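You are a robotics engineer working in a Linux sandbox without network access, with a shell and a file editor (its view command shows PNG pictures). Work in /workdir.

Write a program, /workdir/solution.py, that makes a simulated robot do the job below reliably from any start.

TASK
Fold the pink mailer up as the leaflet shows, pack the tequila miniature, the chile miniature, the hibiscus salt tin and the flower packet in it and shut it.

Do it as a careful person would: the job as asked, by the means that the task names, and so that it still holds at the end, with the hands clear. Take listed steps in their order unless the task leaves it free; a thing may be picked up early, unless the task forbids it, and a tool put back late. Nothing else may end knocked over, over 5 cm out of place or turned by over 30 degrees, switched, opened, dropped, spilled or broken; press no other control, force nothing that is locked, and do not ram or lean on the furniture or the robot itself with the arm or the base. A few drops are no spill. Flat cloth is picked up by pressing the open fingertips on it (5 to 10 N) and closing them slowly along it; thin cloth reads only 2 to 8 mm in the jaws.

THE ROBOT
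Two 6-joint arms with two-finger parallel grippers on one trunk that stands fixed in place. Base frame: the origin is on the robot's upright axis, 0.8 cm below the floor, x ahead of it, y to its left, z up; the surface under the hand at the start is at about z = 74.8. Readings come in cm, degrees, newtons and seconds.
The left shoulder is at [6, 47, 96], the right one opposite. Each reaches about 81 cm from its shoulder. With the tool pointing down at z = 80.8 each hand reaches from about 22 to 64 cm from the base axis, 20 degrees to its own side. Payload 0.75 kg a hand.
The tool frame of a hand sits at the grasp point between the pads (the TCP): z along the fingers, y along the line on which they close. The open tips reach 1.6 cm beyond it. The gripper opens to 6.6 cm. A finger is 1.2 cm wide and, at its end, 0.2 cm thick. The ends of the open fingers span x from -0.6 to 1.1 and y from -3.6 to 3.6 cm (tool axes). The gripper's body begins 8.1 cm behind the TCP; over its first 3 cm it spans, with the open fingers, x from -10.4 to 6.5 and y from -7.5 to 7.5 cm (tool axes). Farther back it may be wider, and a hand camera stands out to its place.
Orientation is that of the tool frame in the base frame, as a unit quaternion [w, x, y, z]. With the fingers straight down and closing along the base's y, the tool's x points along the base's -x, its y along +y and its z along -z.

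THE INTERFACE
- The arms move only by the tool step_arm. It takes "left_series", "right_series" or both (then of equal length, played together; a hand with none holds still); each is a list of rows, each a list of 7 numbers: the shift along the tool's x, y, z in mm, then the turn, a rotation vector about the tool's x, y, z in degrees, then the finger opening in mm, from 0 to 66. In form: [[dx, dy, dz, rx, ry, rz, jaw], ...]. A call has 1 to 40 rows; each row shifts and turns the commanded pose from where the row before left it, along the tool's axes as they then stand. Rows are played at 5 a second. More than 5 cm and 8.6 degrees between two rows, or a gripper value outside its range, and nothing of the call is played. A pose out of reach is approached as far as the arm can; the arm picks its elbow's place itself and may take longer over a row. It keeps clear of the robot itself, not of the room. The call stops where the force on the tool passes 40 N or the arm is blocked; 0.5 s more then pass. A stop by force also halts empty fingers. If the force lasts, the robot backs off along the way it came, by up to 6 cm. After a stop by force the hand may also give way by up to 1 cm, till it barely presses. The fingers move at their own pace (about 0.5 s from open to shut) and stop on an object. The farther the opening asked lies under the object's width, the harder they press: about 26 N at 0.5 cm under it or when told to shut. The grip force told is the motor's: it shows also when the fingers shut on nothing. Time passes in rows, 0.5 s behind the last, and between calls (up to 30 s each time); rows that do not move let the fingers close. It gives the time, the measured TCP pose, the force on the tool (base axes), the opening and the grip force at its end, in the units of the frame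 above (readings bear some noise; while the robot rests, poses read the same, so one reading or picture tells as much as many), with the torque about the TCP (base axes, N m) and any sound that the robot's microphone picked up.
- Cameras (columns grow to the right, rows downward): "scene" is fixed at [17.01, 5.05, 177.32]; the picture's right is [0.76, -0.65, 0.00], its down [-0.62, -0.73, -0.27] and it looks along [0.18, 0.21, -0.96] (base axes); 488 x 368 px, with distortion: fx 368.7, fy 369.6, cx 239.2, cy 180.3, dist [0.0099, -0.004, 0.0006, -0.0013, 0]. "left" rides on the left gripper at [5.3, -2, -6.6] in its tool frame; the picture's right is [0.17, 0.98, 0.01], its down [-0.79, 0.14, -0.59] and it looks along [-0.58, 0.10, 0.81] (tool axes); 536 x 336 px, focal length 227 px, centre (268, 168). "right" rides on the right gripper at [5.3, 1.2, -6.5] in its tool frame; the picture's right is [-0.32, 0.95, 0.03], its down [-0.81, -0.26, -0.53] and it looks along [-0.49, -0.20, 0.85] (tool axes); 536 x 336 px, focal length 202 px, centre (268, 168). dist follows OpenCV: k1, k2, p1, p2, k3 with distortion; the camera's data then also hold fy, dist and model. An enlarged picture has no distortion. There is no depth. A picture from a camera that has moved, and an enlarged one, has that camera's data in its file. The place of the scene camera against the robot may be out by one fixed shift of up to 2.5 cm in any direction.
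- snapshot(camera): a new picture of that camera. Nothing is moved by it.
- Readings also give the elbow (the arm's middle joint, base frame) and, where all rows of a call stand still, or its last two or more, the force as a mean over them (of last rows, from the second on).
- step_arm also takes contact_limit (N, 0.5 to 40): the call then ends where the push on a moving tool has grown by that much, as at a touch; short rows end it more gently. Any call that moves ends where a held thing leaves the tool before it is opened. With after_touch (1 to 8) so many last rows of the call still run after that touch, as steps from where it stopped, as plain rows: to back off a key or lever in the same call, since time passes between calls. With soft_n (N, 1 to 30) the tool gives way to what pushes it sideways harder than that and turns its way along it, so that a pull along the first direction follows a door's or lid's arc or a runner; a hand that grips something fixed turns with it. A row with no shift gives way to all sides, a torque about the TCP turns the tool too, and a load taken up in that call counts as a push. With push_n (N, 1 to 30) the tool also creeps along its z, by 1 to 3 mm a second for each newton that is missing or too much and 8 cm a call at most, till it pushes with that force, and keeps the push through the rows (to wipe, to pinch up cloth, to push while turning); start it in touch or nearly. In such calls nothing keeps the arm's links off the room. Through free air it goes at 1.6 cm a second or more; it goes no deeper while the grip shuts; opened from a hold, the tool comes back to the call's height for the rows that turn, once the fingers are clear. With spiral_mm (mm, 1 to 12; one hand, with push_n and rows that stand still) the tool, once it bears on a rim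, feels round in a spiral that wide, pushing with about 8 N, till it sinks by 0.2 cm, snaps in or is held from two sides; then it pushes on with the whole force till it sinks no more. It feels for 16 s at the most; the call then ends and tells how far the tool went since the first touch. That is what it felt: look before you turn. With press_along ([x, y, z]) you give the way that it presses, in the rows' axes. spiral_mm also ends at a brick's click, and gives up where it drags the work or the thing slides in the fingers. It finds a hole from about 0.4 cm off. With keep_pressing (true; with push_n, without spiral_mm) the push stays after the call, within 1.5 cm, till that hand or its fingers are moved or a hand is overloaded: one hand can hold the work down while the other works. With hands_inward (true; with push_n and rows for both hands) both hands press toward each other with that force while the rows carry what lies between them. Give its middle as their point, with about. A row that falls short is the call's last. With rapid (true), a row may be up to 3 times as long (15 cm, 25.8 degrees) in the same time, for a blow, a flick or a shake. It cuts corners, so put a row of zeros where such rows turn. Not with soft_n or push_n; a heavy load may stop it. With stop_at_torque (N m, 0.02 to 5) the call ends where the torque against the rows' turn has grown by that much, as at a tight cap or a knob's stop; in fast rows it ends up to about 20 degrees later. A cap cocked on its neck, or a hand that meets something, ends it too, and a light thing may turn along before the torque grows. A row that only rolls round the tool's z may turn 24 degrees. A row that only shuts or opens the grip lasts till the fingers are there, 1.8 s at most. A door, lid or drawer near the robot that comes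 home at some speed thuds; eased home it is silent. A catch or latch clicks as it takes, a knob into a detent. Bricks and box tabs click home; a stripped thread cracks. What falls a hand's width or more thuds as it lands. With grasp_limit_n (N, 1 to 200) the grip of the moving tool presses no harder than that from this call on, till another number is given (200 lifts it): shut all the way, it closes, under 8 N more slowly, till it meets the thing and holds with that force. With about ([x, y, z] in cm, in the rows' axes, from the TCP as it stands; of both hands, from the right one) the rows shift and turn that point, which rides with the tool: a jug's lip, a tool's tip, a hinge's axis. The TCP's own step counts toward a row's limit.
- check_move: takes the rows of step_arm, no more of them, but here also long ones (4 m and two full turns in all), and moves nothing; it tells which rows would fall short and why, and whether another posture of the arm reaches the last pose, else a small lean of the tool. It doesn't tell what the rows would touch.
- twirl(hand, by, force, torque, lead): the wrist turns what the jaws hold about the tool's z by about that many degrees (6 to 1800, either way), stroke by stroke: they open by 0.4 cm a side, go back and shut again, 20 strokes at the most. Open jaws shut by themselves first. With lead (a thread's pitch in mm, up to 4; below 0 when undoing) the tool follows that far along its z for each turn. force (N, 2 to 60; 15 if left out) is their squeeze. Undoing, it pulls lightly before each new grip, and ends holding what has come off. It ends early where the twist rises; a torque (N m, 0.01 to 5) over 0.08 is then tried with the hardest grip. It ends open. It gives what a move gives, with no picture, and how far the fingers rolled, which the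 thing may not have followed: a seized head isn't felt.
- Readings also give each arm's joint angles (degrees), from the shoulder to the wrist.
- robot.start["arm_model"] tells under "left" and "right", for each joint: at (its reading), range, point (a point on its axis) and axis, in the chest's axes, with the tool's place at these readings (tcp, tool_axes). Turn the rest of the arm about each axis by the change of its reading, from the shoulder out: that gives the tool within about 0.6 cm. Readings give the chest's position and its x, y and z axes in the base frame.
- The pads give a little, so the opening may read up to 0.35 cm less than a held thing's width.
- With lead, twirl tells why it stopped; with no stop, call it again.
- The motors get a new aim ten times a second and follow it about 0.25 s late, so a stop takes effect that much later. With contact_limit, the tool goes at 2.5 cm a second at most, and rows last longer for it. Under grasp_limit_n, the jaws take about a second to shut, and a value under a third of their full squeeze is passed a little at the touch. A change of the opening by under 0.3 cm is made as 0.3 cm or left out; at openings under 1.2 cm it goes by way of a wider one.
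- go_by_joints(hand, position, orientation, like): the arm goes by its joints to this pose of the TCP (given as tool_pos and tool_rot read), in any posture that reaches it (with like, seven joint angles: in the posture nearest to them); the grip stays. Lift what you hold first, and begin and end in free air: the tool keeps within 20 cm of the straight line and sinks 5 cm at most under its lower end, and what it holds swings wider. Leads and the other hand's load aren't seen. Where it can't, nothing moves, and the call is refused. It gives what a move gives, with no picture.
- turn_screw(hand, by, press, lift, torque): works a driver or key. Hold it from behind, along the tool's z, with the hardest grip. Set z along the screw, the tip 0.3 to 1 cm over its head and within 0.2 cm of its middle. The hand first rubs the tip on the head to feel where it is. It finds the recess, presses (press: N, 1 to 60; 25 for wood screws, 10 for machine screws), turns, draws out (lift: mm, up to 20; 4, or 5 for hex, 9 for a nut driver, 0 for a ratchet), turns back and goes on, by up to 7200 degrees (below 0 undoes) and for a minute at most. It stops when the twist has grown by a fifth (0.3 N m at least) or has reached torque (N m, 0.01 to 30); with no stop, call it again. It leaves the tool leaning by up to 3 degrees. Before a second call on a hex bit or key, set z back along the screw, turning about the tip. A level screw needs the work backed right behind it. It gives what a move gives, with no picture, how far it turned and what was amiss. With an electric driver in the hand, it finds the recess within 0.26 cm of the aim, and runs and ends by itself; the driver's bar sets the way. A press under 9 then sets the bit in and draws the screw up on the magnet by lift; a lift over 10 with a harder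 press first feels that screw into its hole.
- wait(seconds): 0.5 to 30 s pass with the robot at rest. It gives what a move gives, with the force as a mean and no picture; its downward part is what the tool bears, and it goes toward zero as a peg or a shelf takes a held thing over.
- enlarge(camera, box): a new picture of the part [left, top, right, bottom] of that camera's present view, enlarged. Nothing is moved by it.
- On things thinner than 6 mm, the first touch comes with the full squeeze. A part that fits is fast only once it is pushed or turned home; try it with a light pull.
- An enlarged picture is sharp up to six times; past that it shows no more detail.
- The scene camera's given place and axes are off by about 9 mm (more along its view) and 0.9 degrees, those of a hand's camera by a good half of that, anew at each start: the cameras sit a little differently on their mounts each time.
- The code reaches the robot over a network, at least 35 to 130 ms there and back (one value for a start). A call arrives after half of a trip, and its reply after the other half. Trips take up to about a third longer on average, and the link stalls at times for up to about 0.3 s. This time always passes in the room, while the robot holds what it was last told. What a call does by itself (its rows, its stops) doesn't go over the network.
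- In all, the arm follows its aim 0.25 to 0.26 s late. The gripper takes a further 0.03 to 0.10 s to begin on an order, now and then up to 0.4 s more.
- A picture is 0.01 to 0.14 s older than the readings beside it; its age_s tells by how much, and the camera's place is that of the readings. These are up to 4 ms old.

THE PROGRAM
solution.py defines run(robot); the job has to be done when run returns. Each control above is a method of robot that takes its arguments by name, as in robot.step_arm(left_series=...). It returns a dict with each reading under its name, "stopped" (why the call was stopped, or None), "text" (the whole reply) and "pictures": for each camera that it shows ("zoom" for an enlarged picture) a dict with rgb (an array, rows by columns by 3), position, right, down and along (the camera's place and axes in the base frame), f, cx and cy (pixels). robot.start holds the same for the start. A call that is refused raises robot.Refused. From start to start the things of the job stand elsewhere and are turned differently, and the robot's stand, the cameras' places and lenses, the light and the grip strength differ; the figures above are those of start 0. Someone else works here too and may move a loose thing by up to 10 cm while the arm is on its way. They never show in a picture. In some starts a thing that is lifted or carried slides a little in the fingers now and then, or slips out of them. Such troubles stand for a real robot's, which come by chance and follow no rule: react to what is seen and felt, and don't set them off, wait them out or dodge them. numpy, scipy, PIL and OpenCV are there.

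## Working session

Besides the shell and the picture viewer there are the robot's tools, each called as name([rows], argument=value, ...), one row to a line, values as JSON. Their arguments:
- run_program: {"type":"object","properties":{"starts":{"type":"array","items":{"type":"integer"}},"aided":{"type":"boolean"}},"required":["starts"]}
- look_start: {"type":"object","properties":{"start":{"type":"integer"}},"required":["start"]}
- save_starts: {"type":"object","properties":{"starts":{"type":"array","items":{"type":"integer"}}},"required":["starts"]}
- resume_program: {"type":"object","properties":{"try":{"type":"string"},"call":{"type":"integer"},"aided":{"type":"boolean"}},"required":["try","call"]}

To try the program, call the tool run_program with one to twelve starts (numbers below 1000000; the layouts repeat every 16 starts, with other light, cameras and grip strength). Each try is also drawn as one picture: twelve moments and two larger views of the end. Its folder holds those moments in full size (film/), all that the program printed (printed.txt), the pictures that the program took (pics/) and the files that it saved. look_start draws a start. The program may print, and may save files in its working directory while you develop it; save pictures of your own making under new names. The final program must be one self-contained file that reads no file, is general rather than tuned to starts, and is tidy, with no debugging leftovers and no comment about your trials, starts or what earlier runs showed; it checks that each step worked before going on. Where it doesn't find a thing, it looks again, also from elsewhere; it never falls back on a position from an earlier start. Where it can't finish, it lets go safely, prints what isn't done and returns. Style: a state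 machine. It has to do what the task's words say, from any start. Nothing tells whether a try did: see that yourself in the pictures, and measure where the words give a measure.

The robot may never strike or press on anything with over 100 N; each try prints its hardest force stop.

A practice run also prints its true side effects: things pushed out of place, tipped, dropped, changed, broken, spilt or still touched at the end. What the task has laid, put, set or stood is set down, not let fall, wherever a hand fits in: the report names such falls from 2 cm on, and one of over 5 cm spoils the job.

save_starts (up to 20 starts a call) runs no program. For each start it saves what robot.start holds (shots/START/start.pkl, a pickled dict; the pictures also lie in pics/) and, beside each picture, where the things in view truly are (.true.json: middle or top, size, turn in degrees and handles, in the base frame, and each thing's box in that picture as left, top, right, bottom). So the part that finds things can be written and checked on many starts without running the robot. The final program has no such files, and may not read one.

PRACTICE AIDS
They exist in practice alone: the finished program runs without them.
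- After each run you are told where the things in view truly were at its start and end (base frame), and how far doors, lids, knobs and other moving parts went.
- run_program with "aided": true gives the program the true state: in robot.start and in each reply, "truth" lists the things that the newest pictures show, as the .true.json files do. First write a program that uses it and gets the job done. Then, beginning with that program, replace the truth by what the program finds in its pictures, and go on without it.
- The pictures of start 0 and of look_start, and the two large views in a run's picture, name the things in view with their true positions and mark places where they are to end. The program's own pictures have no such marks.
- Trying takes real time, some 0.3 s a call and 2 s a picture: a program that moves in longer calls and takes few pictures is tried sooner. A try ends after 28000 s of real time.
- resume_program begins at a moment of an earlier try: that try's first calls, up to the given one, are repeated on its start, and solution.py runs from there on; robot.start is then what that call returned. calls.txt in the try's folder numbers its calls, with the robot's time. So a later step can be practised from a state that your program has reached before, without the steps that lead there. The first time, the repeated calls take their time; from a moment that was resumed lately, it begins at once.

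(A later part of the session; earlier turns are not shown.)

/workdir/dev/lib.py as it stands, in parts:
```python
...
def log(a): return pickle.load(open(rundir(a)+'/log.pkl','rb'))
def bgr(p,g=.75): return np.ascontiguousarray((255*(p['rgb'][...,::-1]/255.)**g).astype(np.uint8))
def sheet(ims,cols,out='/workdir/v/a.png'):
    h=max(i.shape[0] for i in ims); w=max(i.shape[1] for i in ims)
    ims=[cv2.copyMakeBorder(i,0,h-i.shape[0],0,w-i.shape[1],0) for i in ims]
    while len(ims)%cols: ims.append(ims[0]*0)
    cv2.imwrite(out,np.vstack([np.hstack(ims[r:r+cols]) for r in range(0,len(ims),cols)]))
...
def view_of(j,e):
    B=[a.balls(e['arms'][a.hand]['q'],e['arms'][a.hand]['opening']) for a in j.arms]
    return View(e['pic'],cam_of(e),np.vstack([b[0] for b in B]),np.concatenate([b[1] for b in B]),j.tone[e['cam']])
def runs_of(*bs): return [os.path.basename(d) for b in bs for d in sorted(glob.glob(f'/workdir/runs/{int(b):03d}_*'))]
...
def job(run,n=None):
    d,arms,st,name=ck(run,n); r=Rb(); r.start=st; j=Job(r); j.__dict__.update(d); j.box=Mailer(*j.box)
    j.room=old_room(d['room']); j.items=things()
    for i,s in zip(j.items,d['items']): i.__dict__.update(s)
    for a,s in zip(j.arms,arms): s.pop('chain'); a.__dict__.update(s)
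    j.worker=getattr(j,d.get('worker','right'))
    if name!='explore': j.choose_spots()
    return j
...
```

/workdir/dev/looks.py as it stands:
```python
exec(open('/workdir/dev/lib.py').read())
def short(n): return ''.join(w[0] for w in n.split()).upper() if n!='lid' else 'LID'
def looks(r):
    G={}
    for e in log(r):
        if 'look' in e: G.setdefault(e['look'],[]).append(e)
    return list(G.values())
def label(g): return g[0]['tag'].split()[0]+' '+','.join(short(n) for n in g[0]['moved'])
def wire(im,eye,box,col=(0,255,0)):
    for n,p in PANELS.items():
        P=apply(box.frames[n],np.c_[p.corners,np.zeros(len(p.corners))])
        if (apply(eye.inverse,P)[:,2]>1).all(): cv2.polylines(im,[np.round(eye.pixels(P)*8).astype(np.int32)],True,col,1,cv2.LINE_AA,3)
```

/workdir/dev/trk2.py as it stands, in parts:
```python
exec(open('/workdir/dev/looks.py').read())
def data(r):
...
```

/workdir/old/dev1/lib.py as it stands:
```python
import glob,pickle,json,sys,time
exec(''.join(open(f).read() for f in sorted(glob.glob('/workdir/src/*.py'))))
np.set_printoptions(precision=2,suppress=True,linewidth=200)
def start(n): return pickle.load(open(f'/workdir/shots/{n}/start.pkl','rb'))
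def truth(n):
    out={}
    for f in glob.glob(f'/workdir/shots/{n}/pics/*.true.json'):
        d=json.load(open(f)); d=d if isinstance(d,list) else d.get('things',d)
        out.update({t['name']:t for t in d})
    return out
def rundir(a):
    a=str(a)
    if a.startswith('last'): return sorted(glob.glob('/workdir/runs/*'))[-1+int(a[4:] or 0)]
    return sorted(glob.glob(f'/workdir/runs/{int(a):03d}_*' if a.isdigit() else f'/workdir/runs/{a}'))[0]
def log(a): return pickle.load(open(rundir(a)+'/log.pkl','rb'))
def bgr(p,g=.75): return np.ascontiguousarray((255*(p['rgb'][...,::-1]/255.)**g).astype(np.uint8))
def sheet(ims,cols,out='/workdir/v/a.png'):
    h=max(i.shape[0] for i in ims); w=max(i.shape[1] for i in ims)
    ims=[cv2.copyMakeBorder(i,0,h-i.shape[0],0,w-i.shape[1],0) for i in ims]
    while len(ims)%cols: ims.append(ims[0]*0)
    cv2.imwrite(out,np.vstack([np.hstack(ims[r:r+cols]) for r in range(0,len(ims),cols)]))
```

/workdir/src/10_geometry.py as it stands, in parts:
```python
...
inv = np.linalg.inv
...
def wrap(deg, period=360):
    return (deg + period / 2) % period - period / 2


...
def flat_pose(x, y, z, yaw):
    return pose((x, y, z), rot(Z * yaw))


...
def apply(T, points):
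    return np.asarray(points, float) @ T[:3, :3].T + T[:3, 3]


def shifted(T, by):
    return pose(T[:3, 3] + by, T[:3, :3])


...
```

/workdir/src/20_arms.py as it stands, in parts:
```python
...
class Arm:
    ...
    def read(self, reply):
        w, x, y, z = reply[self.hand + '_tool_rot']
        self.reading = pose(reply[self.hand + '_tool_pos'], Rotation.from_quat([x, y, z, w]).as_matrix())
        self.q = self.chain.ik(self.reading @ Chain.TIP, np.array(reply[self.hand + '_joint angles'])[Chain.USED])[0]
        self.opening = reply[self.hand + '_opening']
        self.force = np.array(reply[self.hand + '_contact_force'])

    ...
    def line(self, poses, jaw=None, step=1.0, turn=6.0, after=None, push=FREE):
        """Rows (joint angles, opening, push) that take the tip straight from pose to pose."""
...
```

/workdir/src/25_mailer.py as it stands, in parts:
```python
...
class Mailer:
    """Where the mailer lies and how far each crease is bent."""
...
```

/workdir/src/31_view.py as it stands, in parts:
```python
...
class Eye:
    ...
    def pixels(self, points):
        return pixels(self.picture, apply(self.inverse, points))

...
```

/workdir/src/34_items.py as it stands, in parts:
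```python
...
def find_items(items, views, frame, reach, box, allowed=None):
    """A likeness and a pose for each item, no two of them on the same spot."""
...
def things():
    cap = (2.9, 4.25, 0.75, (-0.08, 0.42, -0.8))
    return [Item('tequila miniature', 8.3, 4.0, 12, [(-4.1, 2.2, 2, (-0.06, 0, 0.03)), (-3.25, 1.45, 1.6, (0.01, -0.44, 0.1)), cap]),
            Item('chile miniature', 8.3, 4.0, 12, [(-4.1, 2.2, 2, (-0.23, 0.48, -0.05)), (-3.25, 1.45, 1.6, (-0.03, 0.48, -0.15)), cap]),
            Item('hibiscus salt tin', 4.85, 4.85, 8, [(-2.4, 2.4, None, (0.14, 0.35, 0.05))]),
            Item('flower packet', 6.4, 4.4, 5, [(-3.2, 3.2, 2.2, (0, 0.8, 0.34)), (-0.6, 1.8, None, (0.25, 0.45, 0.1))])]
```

```bash
cd /workdir; ls runs/075_start4 | head -30 | tr '\n' ' '; for v in v4 v5 v6; do echo "## $v"; diff <(sed -n '/def scoop/,/^def behind/p' old/$v/40_hands.py) <(sed -n '/def scoop/,/^def behind/p' src/40_hands.py) | head -50; grep -n "'front wall', (3\|hold(left, -2" old/$v/50_job.py; done
```

```text
calls.txt ck_118.pkl ck_140.pkl ck_173.pkl ck_197.pkl ck_220.pkl ck_223.pkl ck_246.pkl ck_262.pkl ck_291.pkl ck_318.pkl ck_336.pkl ck_343.pkl ck_370.pkl ck_389.pkl ck_401.pkl ck_41.pkl ck_423.pkl ck_472.pkl ck_493.pkl ck_514.pkl ck_537.pkl ck_541.pkl ck_552.pkl ck_590.pkl ck_611.pkl ck_63.pkl ck_82.pkl film film.png ## v4
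7,8c7,12
<         def key(inward, z, push=0, press=0):
<             return (*(edge + inward * way + z * Z), *attitude, jaw, *(push * way - press * Z))
---
>         def key(inward, z, push=0, press=0, lean=0):
>             return (*(edge + inward * way + z * Z), *(attitude - lean * Y), jaw, *(push * way - press * Z))
> 
>         def arc(a):
>             push = np.interp(a, (10, 30), (force, min(force, 11)))
>             return key(length * (1 - cos(a)), length * sin(a) - CARD, push * cos(a), push * sin(a), max(0, a - 15) / 3)
15,20c19,28
<         self.trace(arm, key(-0.55, 0.4), finger=finger)
<         self.settle(arm)
<         for depth in (-0.3, -0.45, -0.6):
<             self.trace(arm, key(-0.5, depth), finger=finger, step=0.2)
<             note('  land', tip())
<             if tip()[1] < -0.1:
---
>         inward = -0.55
>         for _ in range(3):
>             self.trace(arm, key(inward, 0.4), finger=finger)
>             self.settle(arm)
>             for depth in (-0.3, -0.45, -0.6):
>                 self.trace(arm, key(inward, depth), finger=finger, step=0.2)
>                 note('  land', tip())
>                 if tip()[1] < -0.1 or tip()[0] > -0.25:
>                     break
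>             if tip()[0] < -0.25:
21a30
>             inward -= tip()[0] + 0.6
29,30c38,39
<         rise = [key(length * (1 - cos(a)), length * sin(a) - CARD, force * cos(a), force * sin(a)) for a in np.linspace(0, angle, 10)[1:]]
<         self.trace(arm, key(0, depth, force, 4), *rise, finger=finger, step=0.7)
---
>         rise = [arc(a) for a in np.linspace(0, angle, 10)[1:]]
>         self.trace(arm, key(0, depth, force, 4), *rise, finger=finger, step=length / 36)
32c41
<         self.trace(arm, rise[-1][:7], key(0, length * sin(angle) - 1), key(-1.5, 3), finger=finger)
---
>         self.trace(arm, rise[-1][:7], key(0, length * sin(angle) - 1, lean=6), key(-1.5, 3), finger=finger)
168:        self.raise_edge(right, 'front wall', (3, -12.08), 1.5, {'front wall': 23}, (3, -5.9), 6.18, 90, 90, 55, 12)
## v5
7,8c7,12
<         def key(inward, z, push=0, press=0):
<             return (*(edge + inward * way + z * Z), *attitude, jaw, *(push * way - press * Z))
---
>         def key(inward, z, push=0, press=0, lean=0):
>             return (*(edge + inward * way + z * Z), *(attitude - lean * Y), jaw, *(push * way - press * Z))
> 
>         def arc(a):
>             push = np.interp(a, (10, 30), (force, min(force, 11)))
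>             return key(length * (1 - cos(a)), length * sin(a) - CARD, push * cos(a), push * sin(a), max(0, a - 15) / 3)
15,20c19,28
<         self.trace(arm, key(-0.55, 0.4), finger=finger)
<         self.settle(arm)
<         for depth in (-0.3, -0.45, -0.6):
<             self.trace(arm, key(-0.5, depth), finger=finger, step=0.2)
<             note('  land', tip())
<             if tip()[1] < -0.1:
---
>         inward = -0.55
>         for _ in range(3):
>             self.trace(arm, key(inward, 0.4), finger=finger)
>             self.settle(arm)
>             for depth in (-0.3, -0.45, -0.6):
>                 self.trace(arm, key(inward, depth), finger=finger, step=0.2)
>                 note('  land', tip())
>                 if tip()[1] < -0.1 or tip()[0] > -0.25:
>                     break
>             if tip()[0] < -0.25:
21a30
>             inward -= tip()[0] + 0.6
29c38
<         rise = [key(length * (1 - cos(a)), length * sin(a) - CARD, force * cos(a), force * sin(a)) for a in np.linspace(0, angle, 10)[1:]]
---
>         rise = [arc(a) for a in np.linspace(0, angle, 10)[1:]]
32c41
<         self.trace(arm, rise[-1][:7], key(0, length * sin(angle) - 1), key(-1.5, 3), finger=finger)
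---
>         self.trace(arm, rise[-1][:7], key(0, length * sin(angle) - 1, lean=6), key(-1.5, 3), finger=finger)
174:        self.raise_edge(right, 'front wall', (3, -12.08), 1.5, {'front wall': 20}, (3, -5.9), 6.18, 90, 90, 55, 12)
## v6
7,8c7,12
<         def key(inward, z, push=0, press=0):
<             return (*(edge + inward * way + z * Z), *attitude, jaw, *(push * way - press * Z))
---
>         def key(inward, z, push=0, press=0, lean=0):
>             return (*(edge + inward * way + z * Z), *(attitude - lean * Y), jaw, *(push * way - press * Z))
> 
>         def arc(a):
>             push = np.interp(a, (10, 30), (force, min(force, 11)))
>             return key(length * (1 - cos(a)), length * sin(a) - CARD, push * cos(a), push * sin(a), max(0, a - 15) / 3)
15,20c19,28
<         self.trace(arm, key(-0.55, 0.4), finger=finger)
<         self.settle(arm)
<         for depth in (-0.3, -0.45, -0.6):
<             self.trace(arm, key(-0.5, depth), finger=finger, step=0.2)
<             note('  land', tip())
<             if tip()[1] < -0.1:
---
>         inward = -0.55
>         for _ in range(3):
>             self.trace(arm, key(inward, 0.4), finger=finger)
>             self.settle(arm)
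>             for depth in (-0.3, -0.45, -0.6):
>                 self.trace(arm, key(inward, depth), finger=finger, step=0.2)
>                 note('  land', tip())
>                 if tip()[1] < -0.1 or tip()[0] > -0.25:
>                     break
>             if tip()[0] < -0.25:
21a30
>             inward -= tip()[0] + 0.6
29c38
<         rise = [key(length * (1 - cos(a)), length * sin(a) - CARD, force * cos(a), force * sin(a)) for a in np.linspace(0, angle, 10)[1:]]
---
>         rise = [arc(a) for a in np.linspace(0, angle, 10)[1:]]
32c41
<         self.trace(arm, rise[-1][:7], key(0, length * sin(angle) - 1), key(-1.5, 3), finger=finger)
---
>         self.trace(arm, rise[-1][:7], key(0, length * sin(angle) - 1, lean=6), key(-1.5, 3), finger=finger)
190:            self.hold(left, -2, -0.5, (285, 48, 0), 24, brace=6)
192:        self.raise_edge(right, 'front wall', (3, -12.08), 1.5, {'front wall': 20}, (3, -5.9), 6.18, 90, 90, 55, 17)
```

```bash
cd /workdir && cat > dev/t22.py <<'E'
# t22.py run:from:to … hand pictures that are not part of a look, with true item places
exec(open('/workdir/dev/looks.py').read())
ims=[]
for a in sys.argv[1:]:
    r,lo,hi=a.split(':'); j=job(r)
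    for e in log(r):
        n=int(e['tag'].split('#')[1])
        if int(lo)<=n<=int(hi) and 'look' not in e:
            im=bgr(e['pic']); v=view_of(j,e); cv2.putText(im,f'{r} {n}',(4,14),0,.45,(0,255,255),1); ims.append(im)
            for k,t in e['truth'].items():
                if k in [i.name for i in j.items]:
                    p=apply(j.bridge,[*t['centre'][:2],0])+1.4*Z; cv2.drawMarker(im,tuple(v.pixels(p).astype(int)),(0,255,0),0,8); print(r,n,k[:3],p[:2].round(1),t['yaw'])
sheet(ims,3)
E
python3 dev/t22.py 076_start10:540:560 076_start8:530:541 076_start0:513:516 076_start8:500:508
```

```text
076_start10 541 teq [36.2  9.6] 90.0
076_start10 541 chi [36.2  3.6] 88.0
076_start10 541 hib [ 52.2 -20.2] 7.0
076_start10 541 flo [41.6 55.7] -126.0
076_start10 546 teq [36.2  9.6] 90.0
076_start10 546 chi [36.2  3.6] 88.0
076_start10 546 hib [ 52.2 -20.2] 7.0
076_start10 546 flo [41.6 55.7] -126.0
076_start10 558 teq [36.2  9.6] 90.0
076_start10 558 chi [36.2  3.6] 88.0
076_start10 558 hib [ 52.2 -20.2] 7.0
076_start10 558 flo [41.6 55.7] -126.0
076_start8 531 teq [36. 10.] -93.0
076_start8 531 chi [ 52.4 -25.1] 29.0
076_start8 531 hib [33.8 48.8] 5.0
076_start8 531 flo [ 51.7 -15.9] 4.0
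076_start8 536 teq [36. 10.] -93.0
076_start8 536 chi [ 52.4 -25.1] 29.0
076_start8 536 hib [33.8 48.8] 5.0
076_start8 536 flo [ 51.7 -15.9] 4.0
076_start8 539 teq [36. 10.] -93.0
076_start8 539 chi [ 52.6 -25.1] 28.0
076_start8 539 hib [33.8 48.8] 5.0
076_start8 539 flo [ 51.7 -15.9] 4.0
076_start0 515 teq [35.9  4. ] 89.0
076_start0 515 chi [35.8  9.9] -90.0
076_start0 515 hib [35.9  3.9] 26.0
076_start0 515 flo [60.2 42. ] -106.0
076_start8 502 teq [36. 10.] -93.0
076_start8 502 chi [ 44.2 -21.5] 29.0
076_start8 502 hib [33.8 48.8] 5.0
076_start8 502 flo [ 51.7 -15.9] 4.0
076_start8 507 teq [36. 10.] -93.0
076_start8 507 chi [ 52.4 -25.1] 29.0
076_start8 507 hib [33.8 48.8] 5.0
076_start8 507 flo [ 51.7 -15.9] 4.0
```

View /workdir/v/a.png

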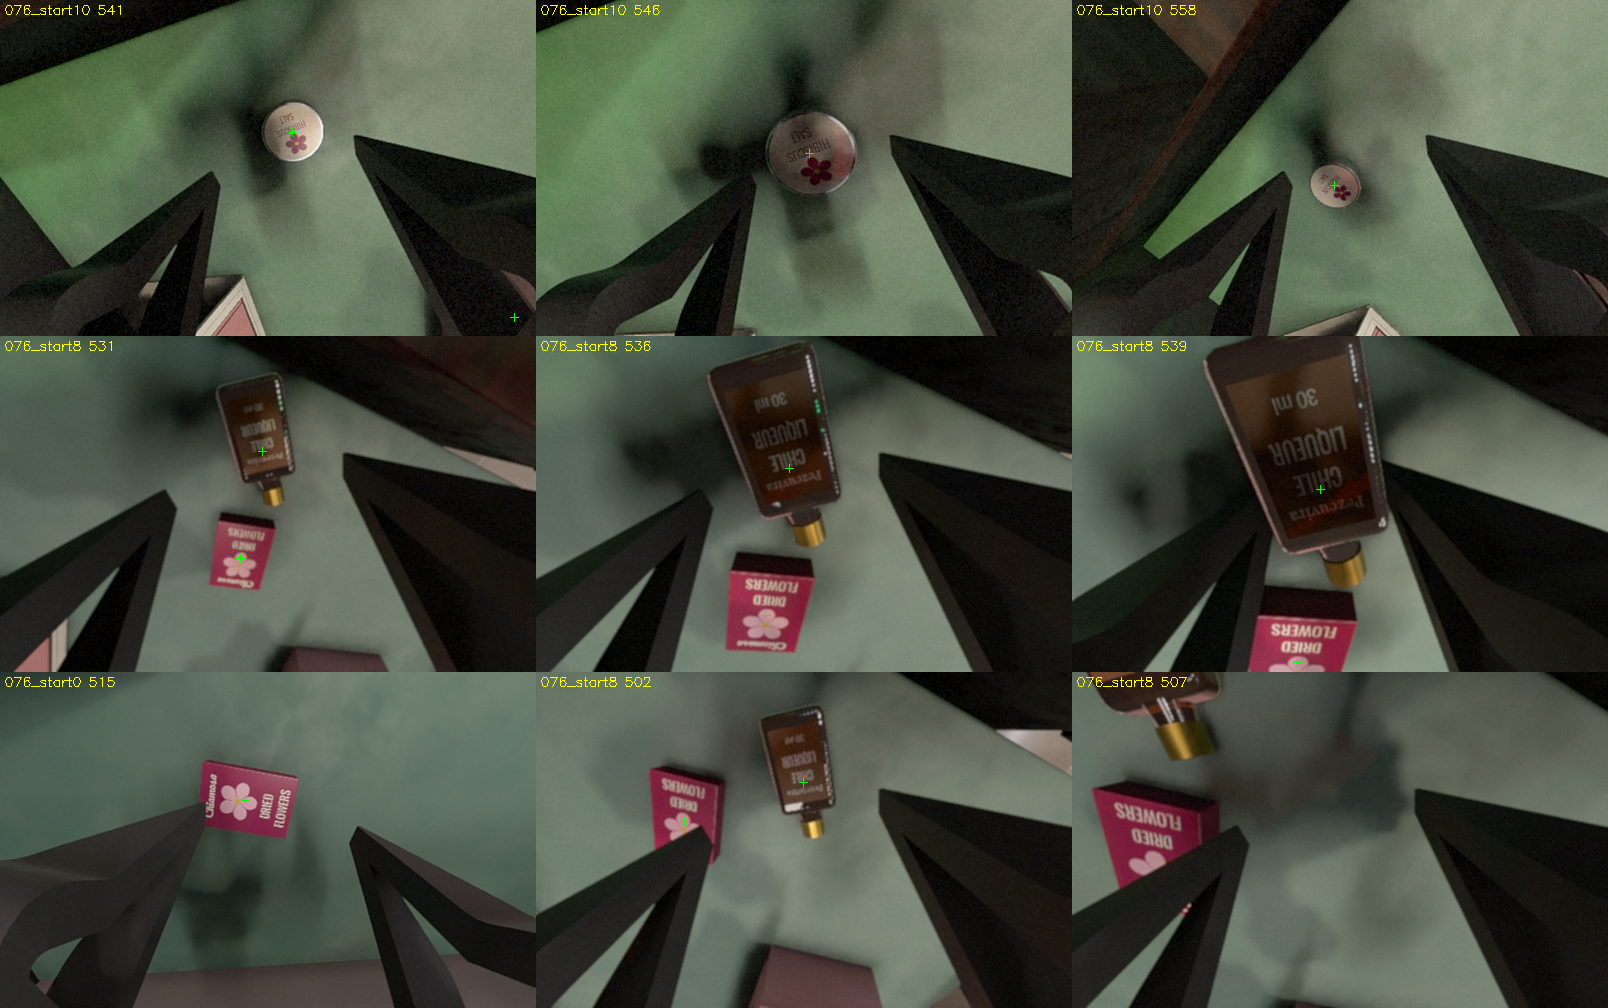

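```bash
cd /workdir && cat > dev/packed.py <<'E'
exec(open('/workdir/dev/looks.py').read())
for r in runs_of(*sys.argv[1:]):
    out={}
    for g in looks(r):
        if not g[0]['tag'].startswith('pack'): continue
        T={k:t for e in g for k,t in e['truth'].items()}; m=T['pink mailer']; B=inv(flat_pose(*m['centre'],m['yaw']))
        for i in things():
            if i.name in T:
                p=apply(B,T[i.name]['centre'])
                if abs(p[0])<10 and abs(p[1])<6: out[i.name[:3]]=f"({abs(p[0]):.1f},{p[1]:+.1f},{p[2]:.1f} y{wrap(T[i.name]['yaw']-m['yaw'],180)*(not i.round):.0f} t{T[i.name].get('tilt',0):.0f})"
    print(r[:4]+r[9:],*[k+v for k,v in out.items()])
E
python3 dev/packed.py 72 74 75 76; grep -h -B4 -A6 "TROUBLE pack stopped" runs/*start14/out.txt | cut -c1-140 | head -20
```

```text
072_0
072_1
072_2
072_3
072_5
072_7 teq(2.9,+0.4,1.0 y-1 t0) chi(3.3,+0.7,2.7 y-1 t0) hib(3.6,-0.2,1.1 y0 t0) flo(3.4,-0.2,2.9 y1 t0)
074_16 teq(3.1,+0.2,1.0 y0 t0) chi(3.2,-0.1,1.0 y-2 t0) hib(3.1,+0.1,2.8 y-0 t0) flo(3.1,-0.3,2.8 y1 t0)
074_17 teq(3.6,+0.5,1.0 y4 t0) chi(3.6,+0.4,2.7 y1 t0)
074_18
074_21 teq(3.0,+0.1,1.1 y-2 t0) chi(2.9,+0.3,1.1 y-1 t0) hib(3.3,+0.2,2.9 y0 t0) flo(2.8,+0.2,3.0 y2 t0)
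074_4
074_6
074_8 teq(3.0,+0.1,1.1 y-1 t0) chi(2.9,+0.2,1.1 y0 t0) hib(3.3,+0.1,2.9 y0 t0) flo(3.0,+0.5,2.9 y-2 t0)
075_10 teq(3.1,+0.1,0.9 y1 t0) chi(3.2,-0.1,0.9 y1 t0) hib(3.4,+0.2,2.7 y0 t0) flo(3.2,+0.3,2.6 y-1 t0)
075_11 teq(2.9,+0.4,1.1 y-2 t0) chi(3.0,+0.1,1.1 y0 t0) hib(3.0,+0.0,2.9 y0 t0) flo(3.0,+0.6,3.0 y1 t0)
075_12 teq(3.4,+0.2,1.1 y0 t0) chi(3.3,+0.1,2.9 y2 t0) hib(3.1,+0.1,1.1 y-0 t0) flo(3.4,-0.1,2.9 y-1 t0)
075_13 teq(3.2,+0.4,1.0 y3 t0) chi(3.0,+0.2,1.0 y1 t0) hib(3.4,+0.3,2.9 y-0 t0) flo(3.1,+0.3,2.8 y0 t0)
075_15 teq(3.3,+0.0,1.1 y0 t0) chi(2.9,+0.4,1.1 y-1 t0) hib(3.2,-0.1,2.9 y0 t0) flo(3.3,+0.2,2.9 y1 t0)
075_16 teq(3.0,+0.3,1.0 y1 t0) chi(3.2,+0.1,1.0 y0 t0) hib(3.3,+0.1,2.8 y-0 t0) flo(3.1,+0.3,2.8 y2 t0)
075_18 teq(3.1,+0.6,1.0 y-2 t0) chi(3.0,-0.2,1.0 y1 t0) hib(3.3,+0.7,2.8 y0 t0) flo(3.1,-0.1,2.8 y0 t0)
075_4 teq(3.2,+0.2,1.0 y1 t0) chi(2.7,+0.1,1.0 y-1 t0) hib(3.2,+0.1,2.8 y0 t0) flo(3.1,+0.3,2.8 y-3 t0)
075_6 teq(3.2,+0.1,1.1 y-1 t0) chi(3.0,+0.2,1.1 y0 t0) hib(3.1,+0.3,2.9 y0 t0) flo(3.3,+0.1,3.0 y1 t0)
075_9 teq(3.2,+0.3,1.1 y-1 t0) chi(2.8,+0.2,1.1 y-1 t0) hib(3.2,+0.2,2.9 y0 t0) flo(3.1,+0.3,3.0 y1 t0)
076_0 teq(2.9,+0.1,1.0 y-1 t0) chi(3.0,+0.1,1.0 y0 t0) hib(3.0,+0.1,2.8 y-0 t0) flo(3.1,-0.2,2.8 y3 t0)
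076_1 teq(3.3,+0.3,1.0 y2 t0) chi(3.5,-0.1,2.7 y3 t0) hib(3.0,+0.2,1.0 y-0 t0) flo(3.3,+0.4,2.8 y2 t0)
076_10 teq(3.1,+0.1,0.9 y1 t0) chi(2.9,+0.3,0.9 y-1 t0) hib(3.1,+0.4,2.7 y0 t0) flo(3.2,+0.4,2.6 y0 t0)
076_13 teq(2.9,+0.5,1.0 y2 t0) chi(2.9,+0.3,1.0 y3 t0) hib(3.1,+0.5,2.9 y-0 t0) flo(3.3,+0.1,2.8 y1 t0)
076_14 teq(3.0,+0.1,1.0 y0 t0) chi(3.4,+0.1,2.7 y3 t0) hib(2.9,+0.5,1.1 y-0 t0) flo(3.4,-0.0,2.9 y-1 t0)
076_2 teq(3.4,+0.6,1.0 y1 t0) chi(2.6,+0.3,1.0 y0 t0) hib(3.1,+0.5,2.8 y0 t0) flo(2.7,+0.6,2.8 y2 t0)
076_3 teq(3.2,+0.3,1.0 y2 t0) chi(3.3,+0.1,1.0 y0 t0) hib(3.4,+0.1,2.8 y0 t0) flo(3.4,+0.5,2.7 y3 t0)
076_5 teq(3.1,+0.3,1.1 y-1 t0) chi(2.9,+0.4,1.1 y0 t0) hib(2.9,+0.3,2.9 y0 t0) flo(3.2,+0.4,3.0 y-1 t0)
076_7 teq(3.0,+0.4,1.0 y-1 t0) chi(3.2,+0.4,2.7 y1 t0) hib(3.1,+0.3,1.1 y0 t0) flo(3.2,+0.3,2.9 y-2 t0)
076_8 teq(3.2,+0.2,1.1 y-4 t0) chi(2.8,+0.5,1.1 y-1 t0) hib(3.2,+0.3,2.9 y0 t0) flo(3.1,+0.1,2.9 y-2 t0)
  confirm chi 0.73 [0. 0. 0.]
  grasp chile miniature 3.88
  confirm chi 0.75 [0.  0.2 0. ]
   >> 505 stopped in row 16 (right hand): the held thing left the tool; the commanded pose is now the measured one
TROUBLE pack stopped in row 16 (right hand): the held thing left the tool; the commanded pose is now the measured one
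=== pack at call 507, 812s, cpu 22
locate [('chi', 0.76, array([ 51.9, -21. ]))]
pack chile miniature [ 51.9 -21.  178. ] 0.55
  confirm chi 0.73 [-0.3  0.2 -0. ]
  confirm chi 0.77 [ 0.1  0.  -0. ]
  grasp chile miniature 3.98
```

```bash
cd /workdir && cat > dev/t23.py <<'E'
exec(open('/workdir/dev/looks.py').read())
ims=[]; S={}
for r in runs_of(*sys.argv[1:]):
    j=job(r); G=[g for g in looks(r) if g[0]['tag'].startswith('pack')][:4]; line=[]
    for k,(g,item) in enumerate(zip(G,j.items)):
        e=g[1 if item.stack<0 else 2]; v=view_of(j,e); box=Mailer(*e.get('fit',e['true']))
        res=[max(find_items([o],[v],shifted(box.place,lv*Z),(5,3),box)[0][0] for lv in (0,1.85)) for o in j.items[k:]]
        line.append('/'.join(f'{x:.2f}' for x in res)); S.setdefault(item.name,[]).append(res[0])
        if res[0]<.55 or max(res[1:],default=0)>.6: im=bgr(e['pic']); cv2.putText(im,f'{r} {item.name} {line[-1]}',(4,14),0,.45,(0,255,255),1); ims.append(im)
    print(r,*line,sep='  ')
sheet(ims[:9],3)
E
python3 dev/t23.py 76
```

```text
076_start0  0.24/0.39/0.41/0.70  0.58/0.41/0.71  0.41/0.72  0.64
076_start1  0.70/0.42/0.46/0.65  0.61/0.49/0.66  0.75/0.62  0.70
076_start10  0.69/0.44/0.49/0.62  0.57/0.51/0.65  0.62/0.62  0.53
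076_start13  0.75/0.31/0.45/0.35  0.76/0.59/0.66  0.73/0.55  0.71
076_start14  0.61/0.44/0.47/0.56  0.76/0.47/0.59  0.78/0.56  0.66
076_start2  0.46/0.41/0.44/0.70  0.48/0.54/0.70  0.72/0.63  0.67
076_start3  0.51/0.38/0.43/0.66  0.47/0.43/0.67  0.78/0.59  0.71
076_start5  0.62/0.43/0.41/0.70  0.87/0.55/0.58  0.59/0.52  0.67
076_start7  0.36/0.43/0.48/0.75  0.62/0.46/0.69  0.80/0.59  0.68
076_start8  0.56/0.44/0.42/0.63  0.79/0.60/0.65  0.69/0.63  0.68
```

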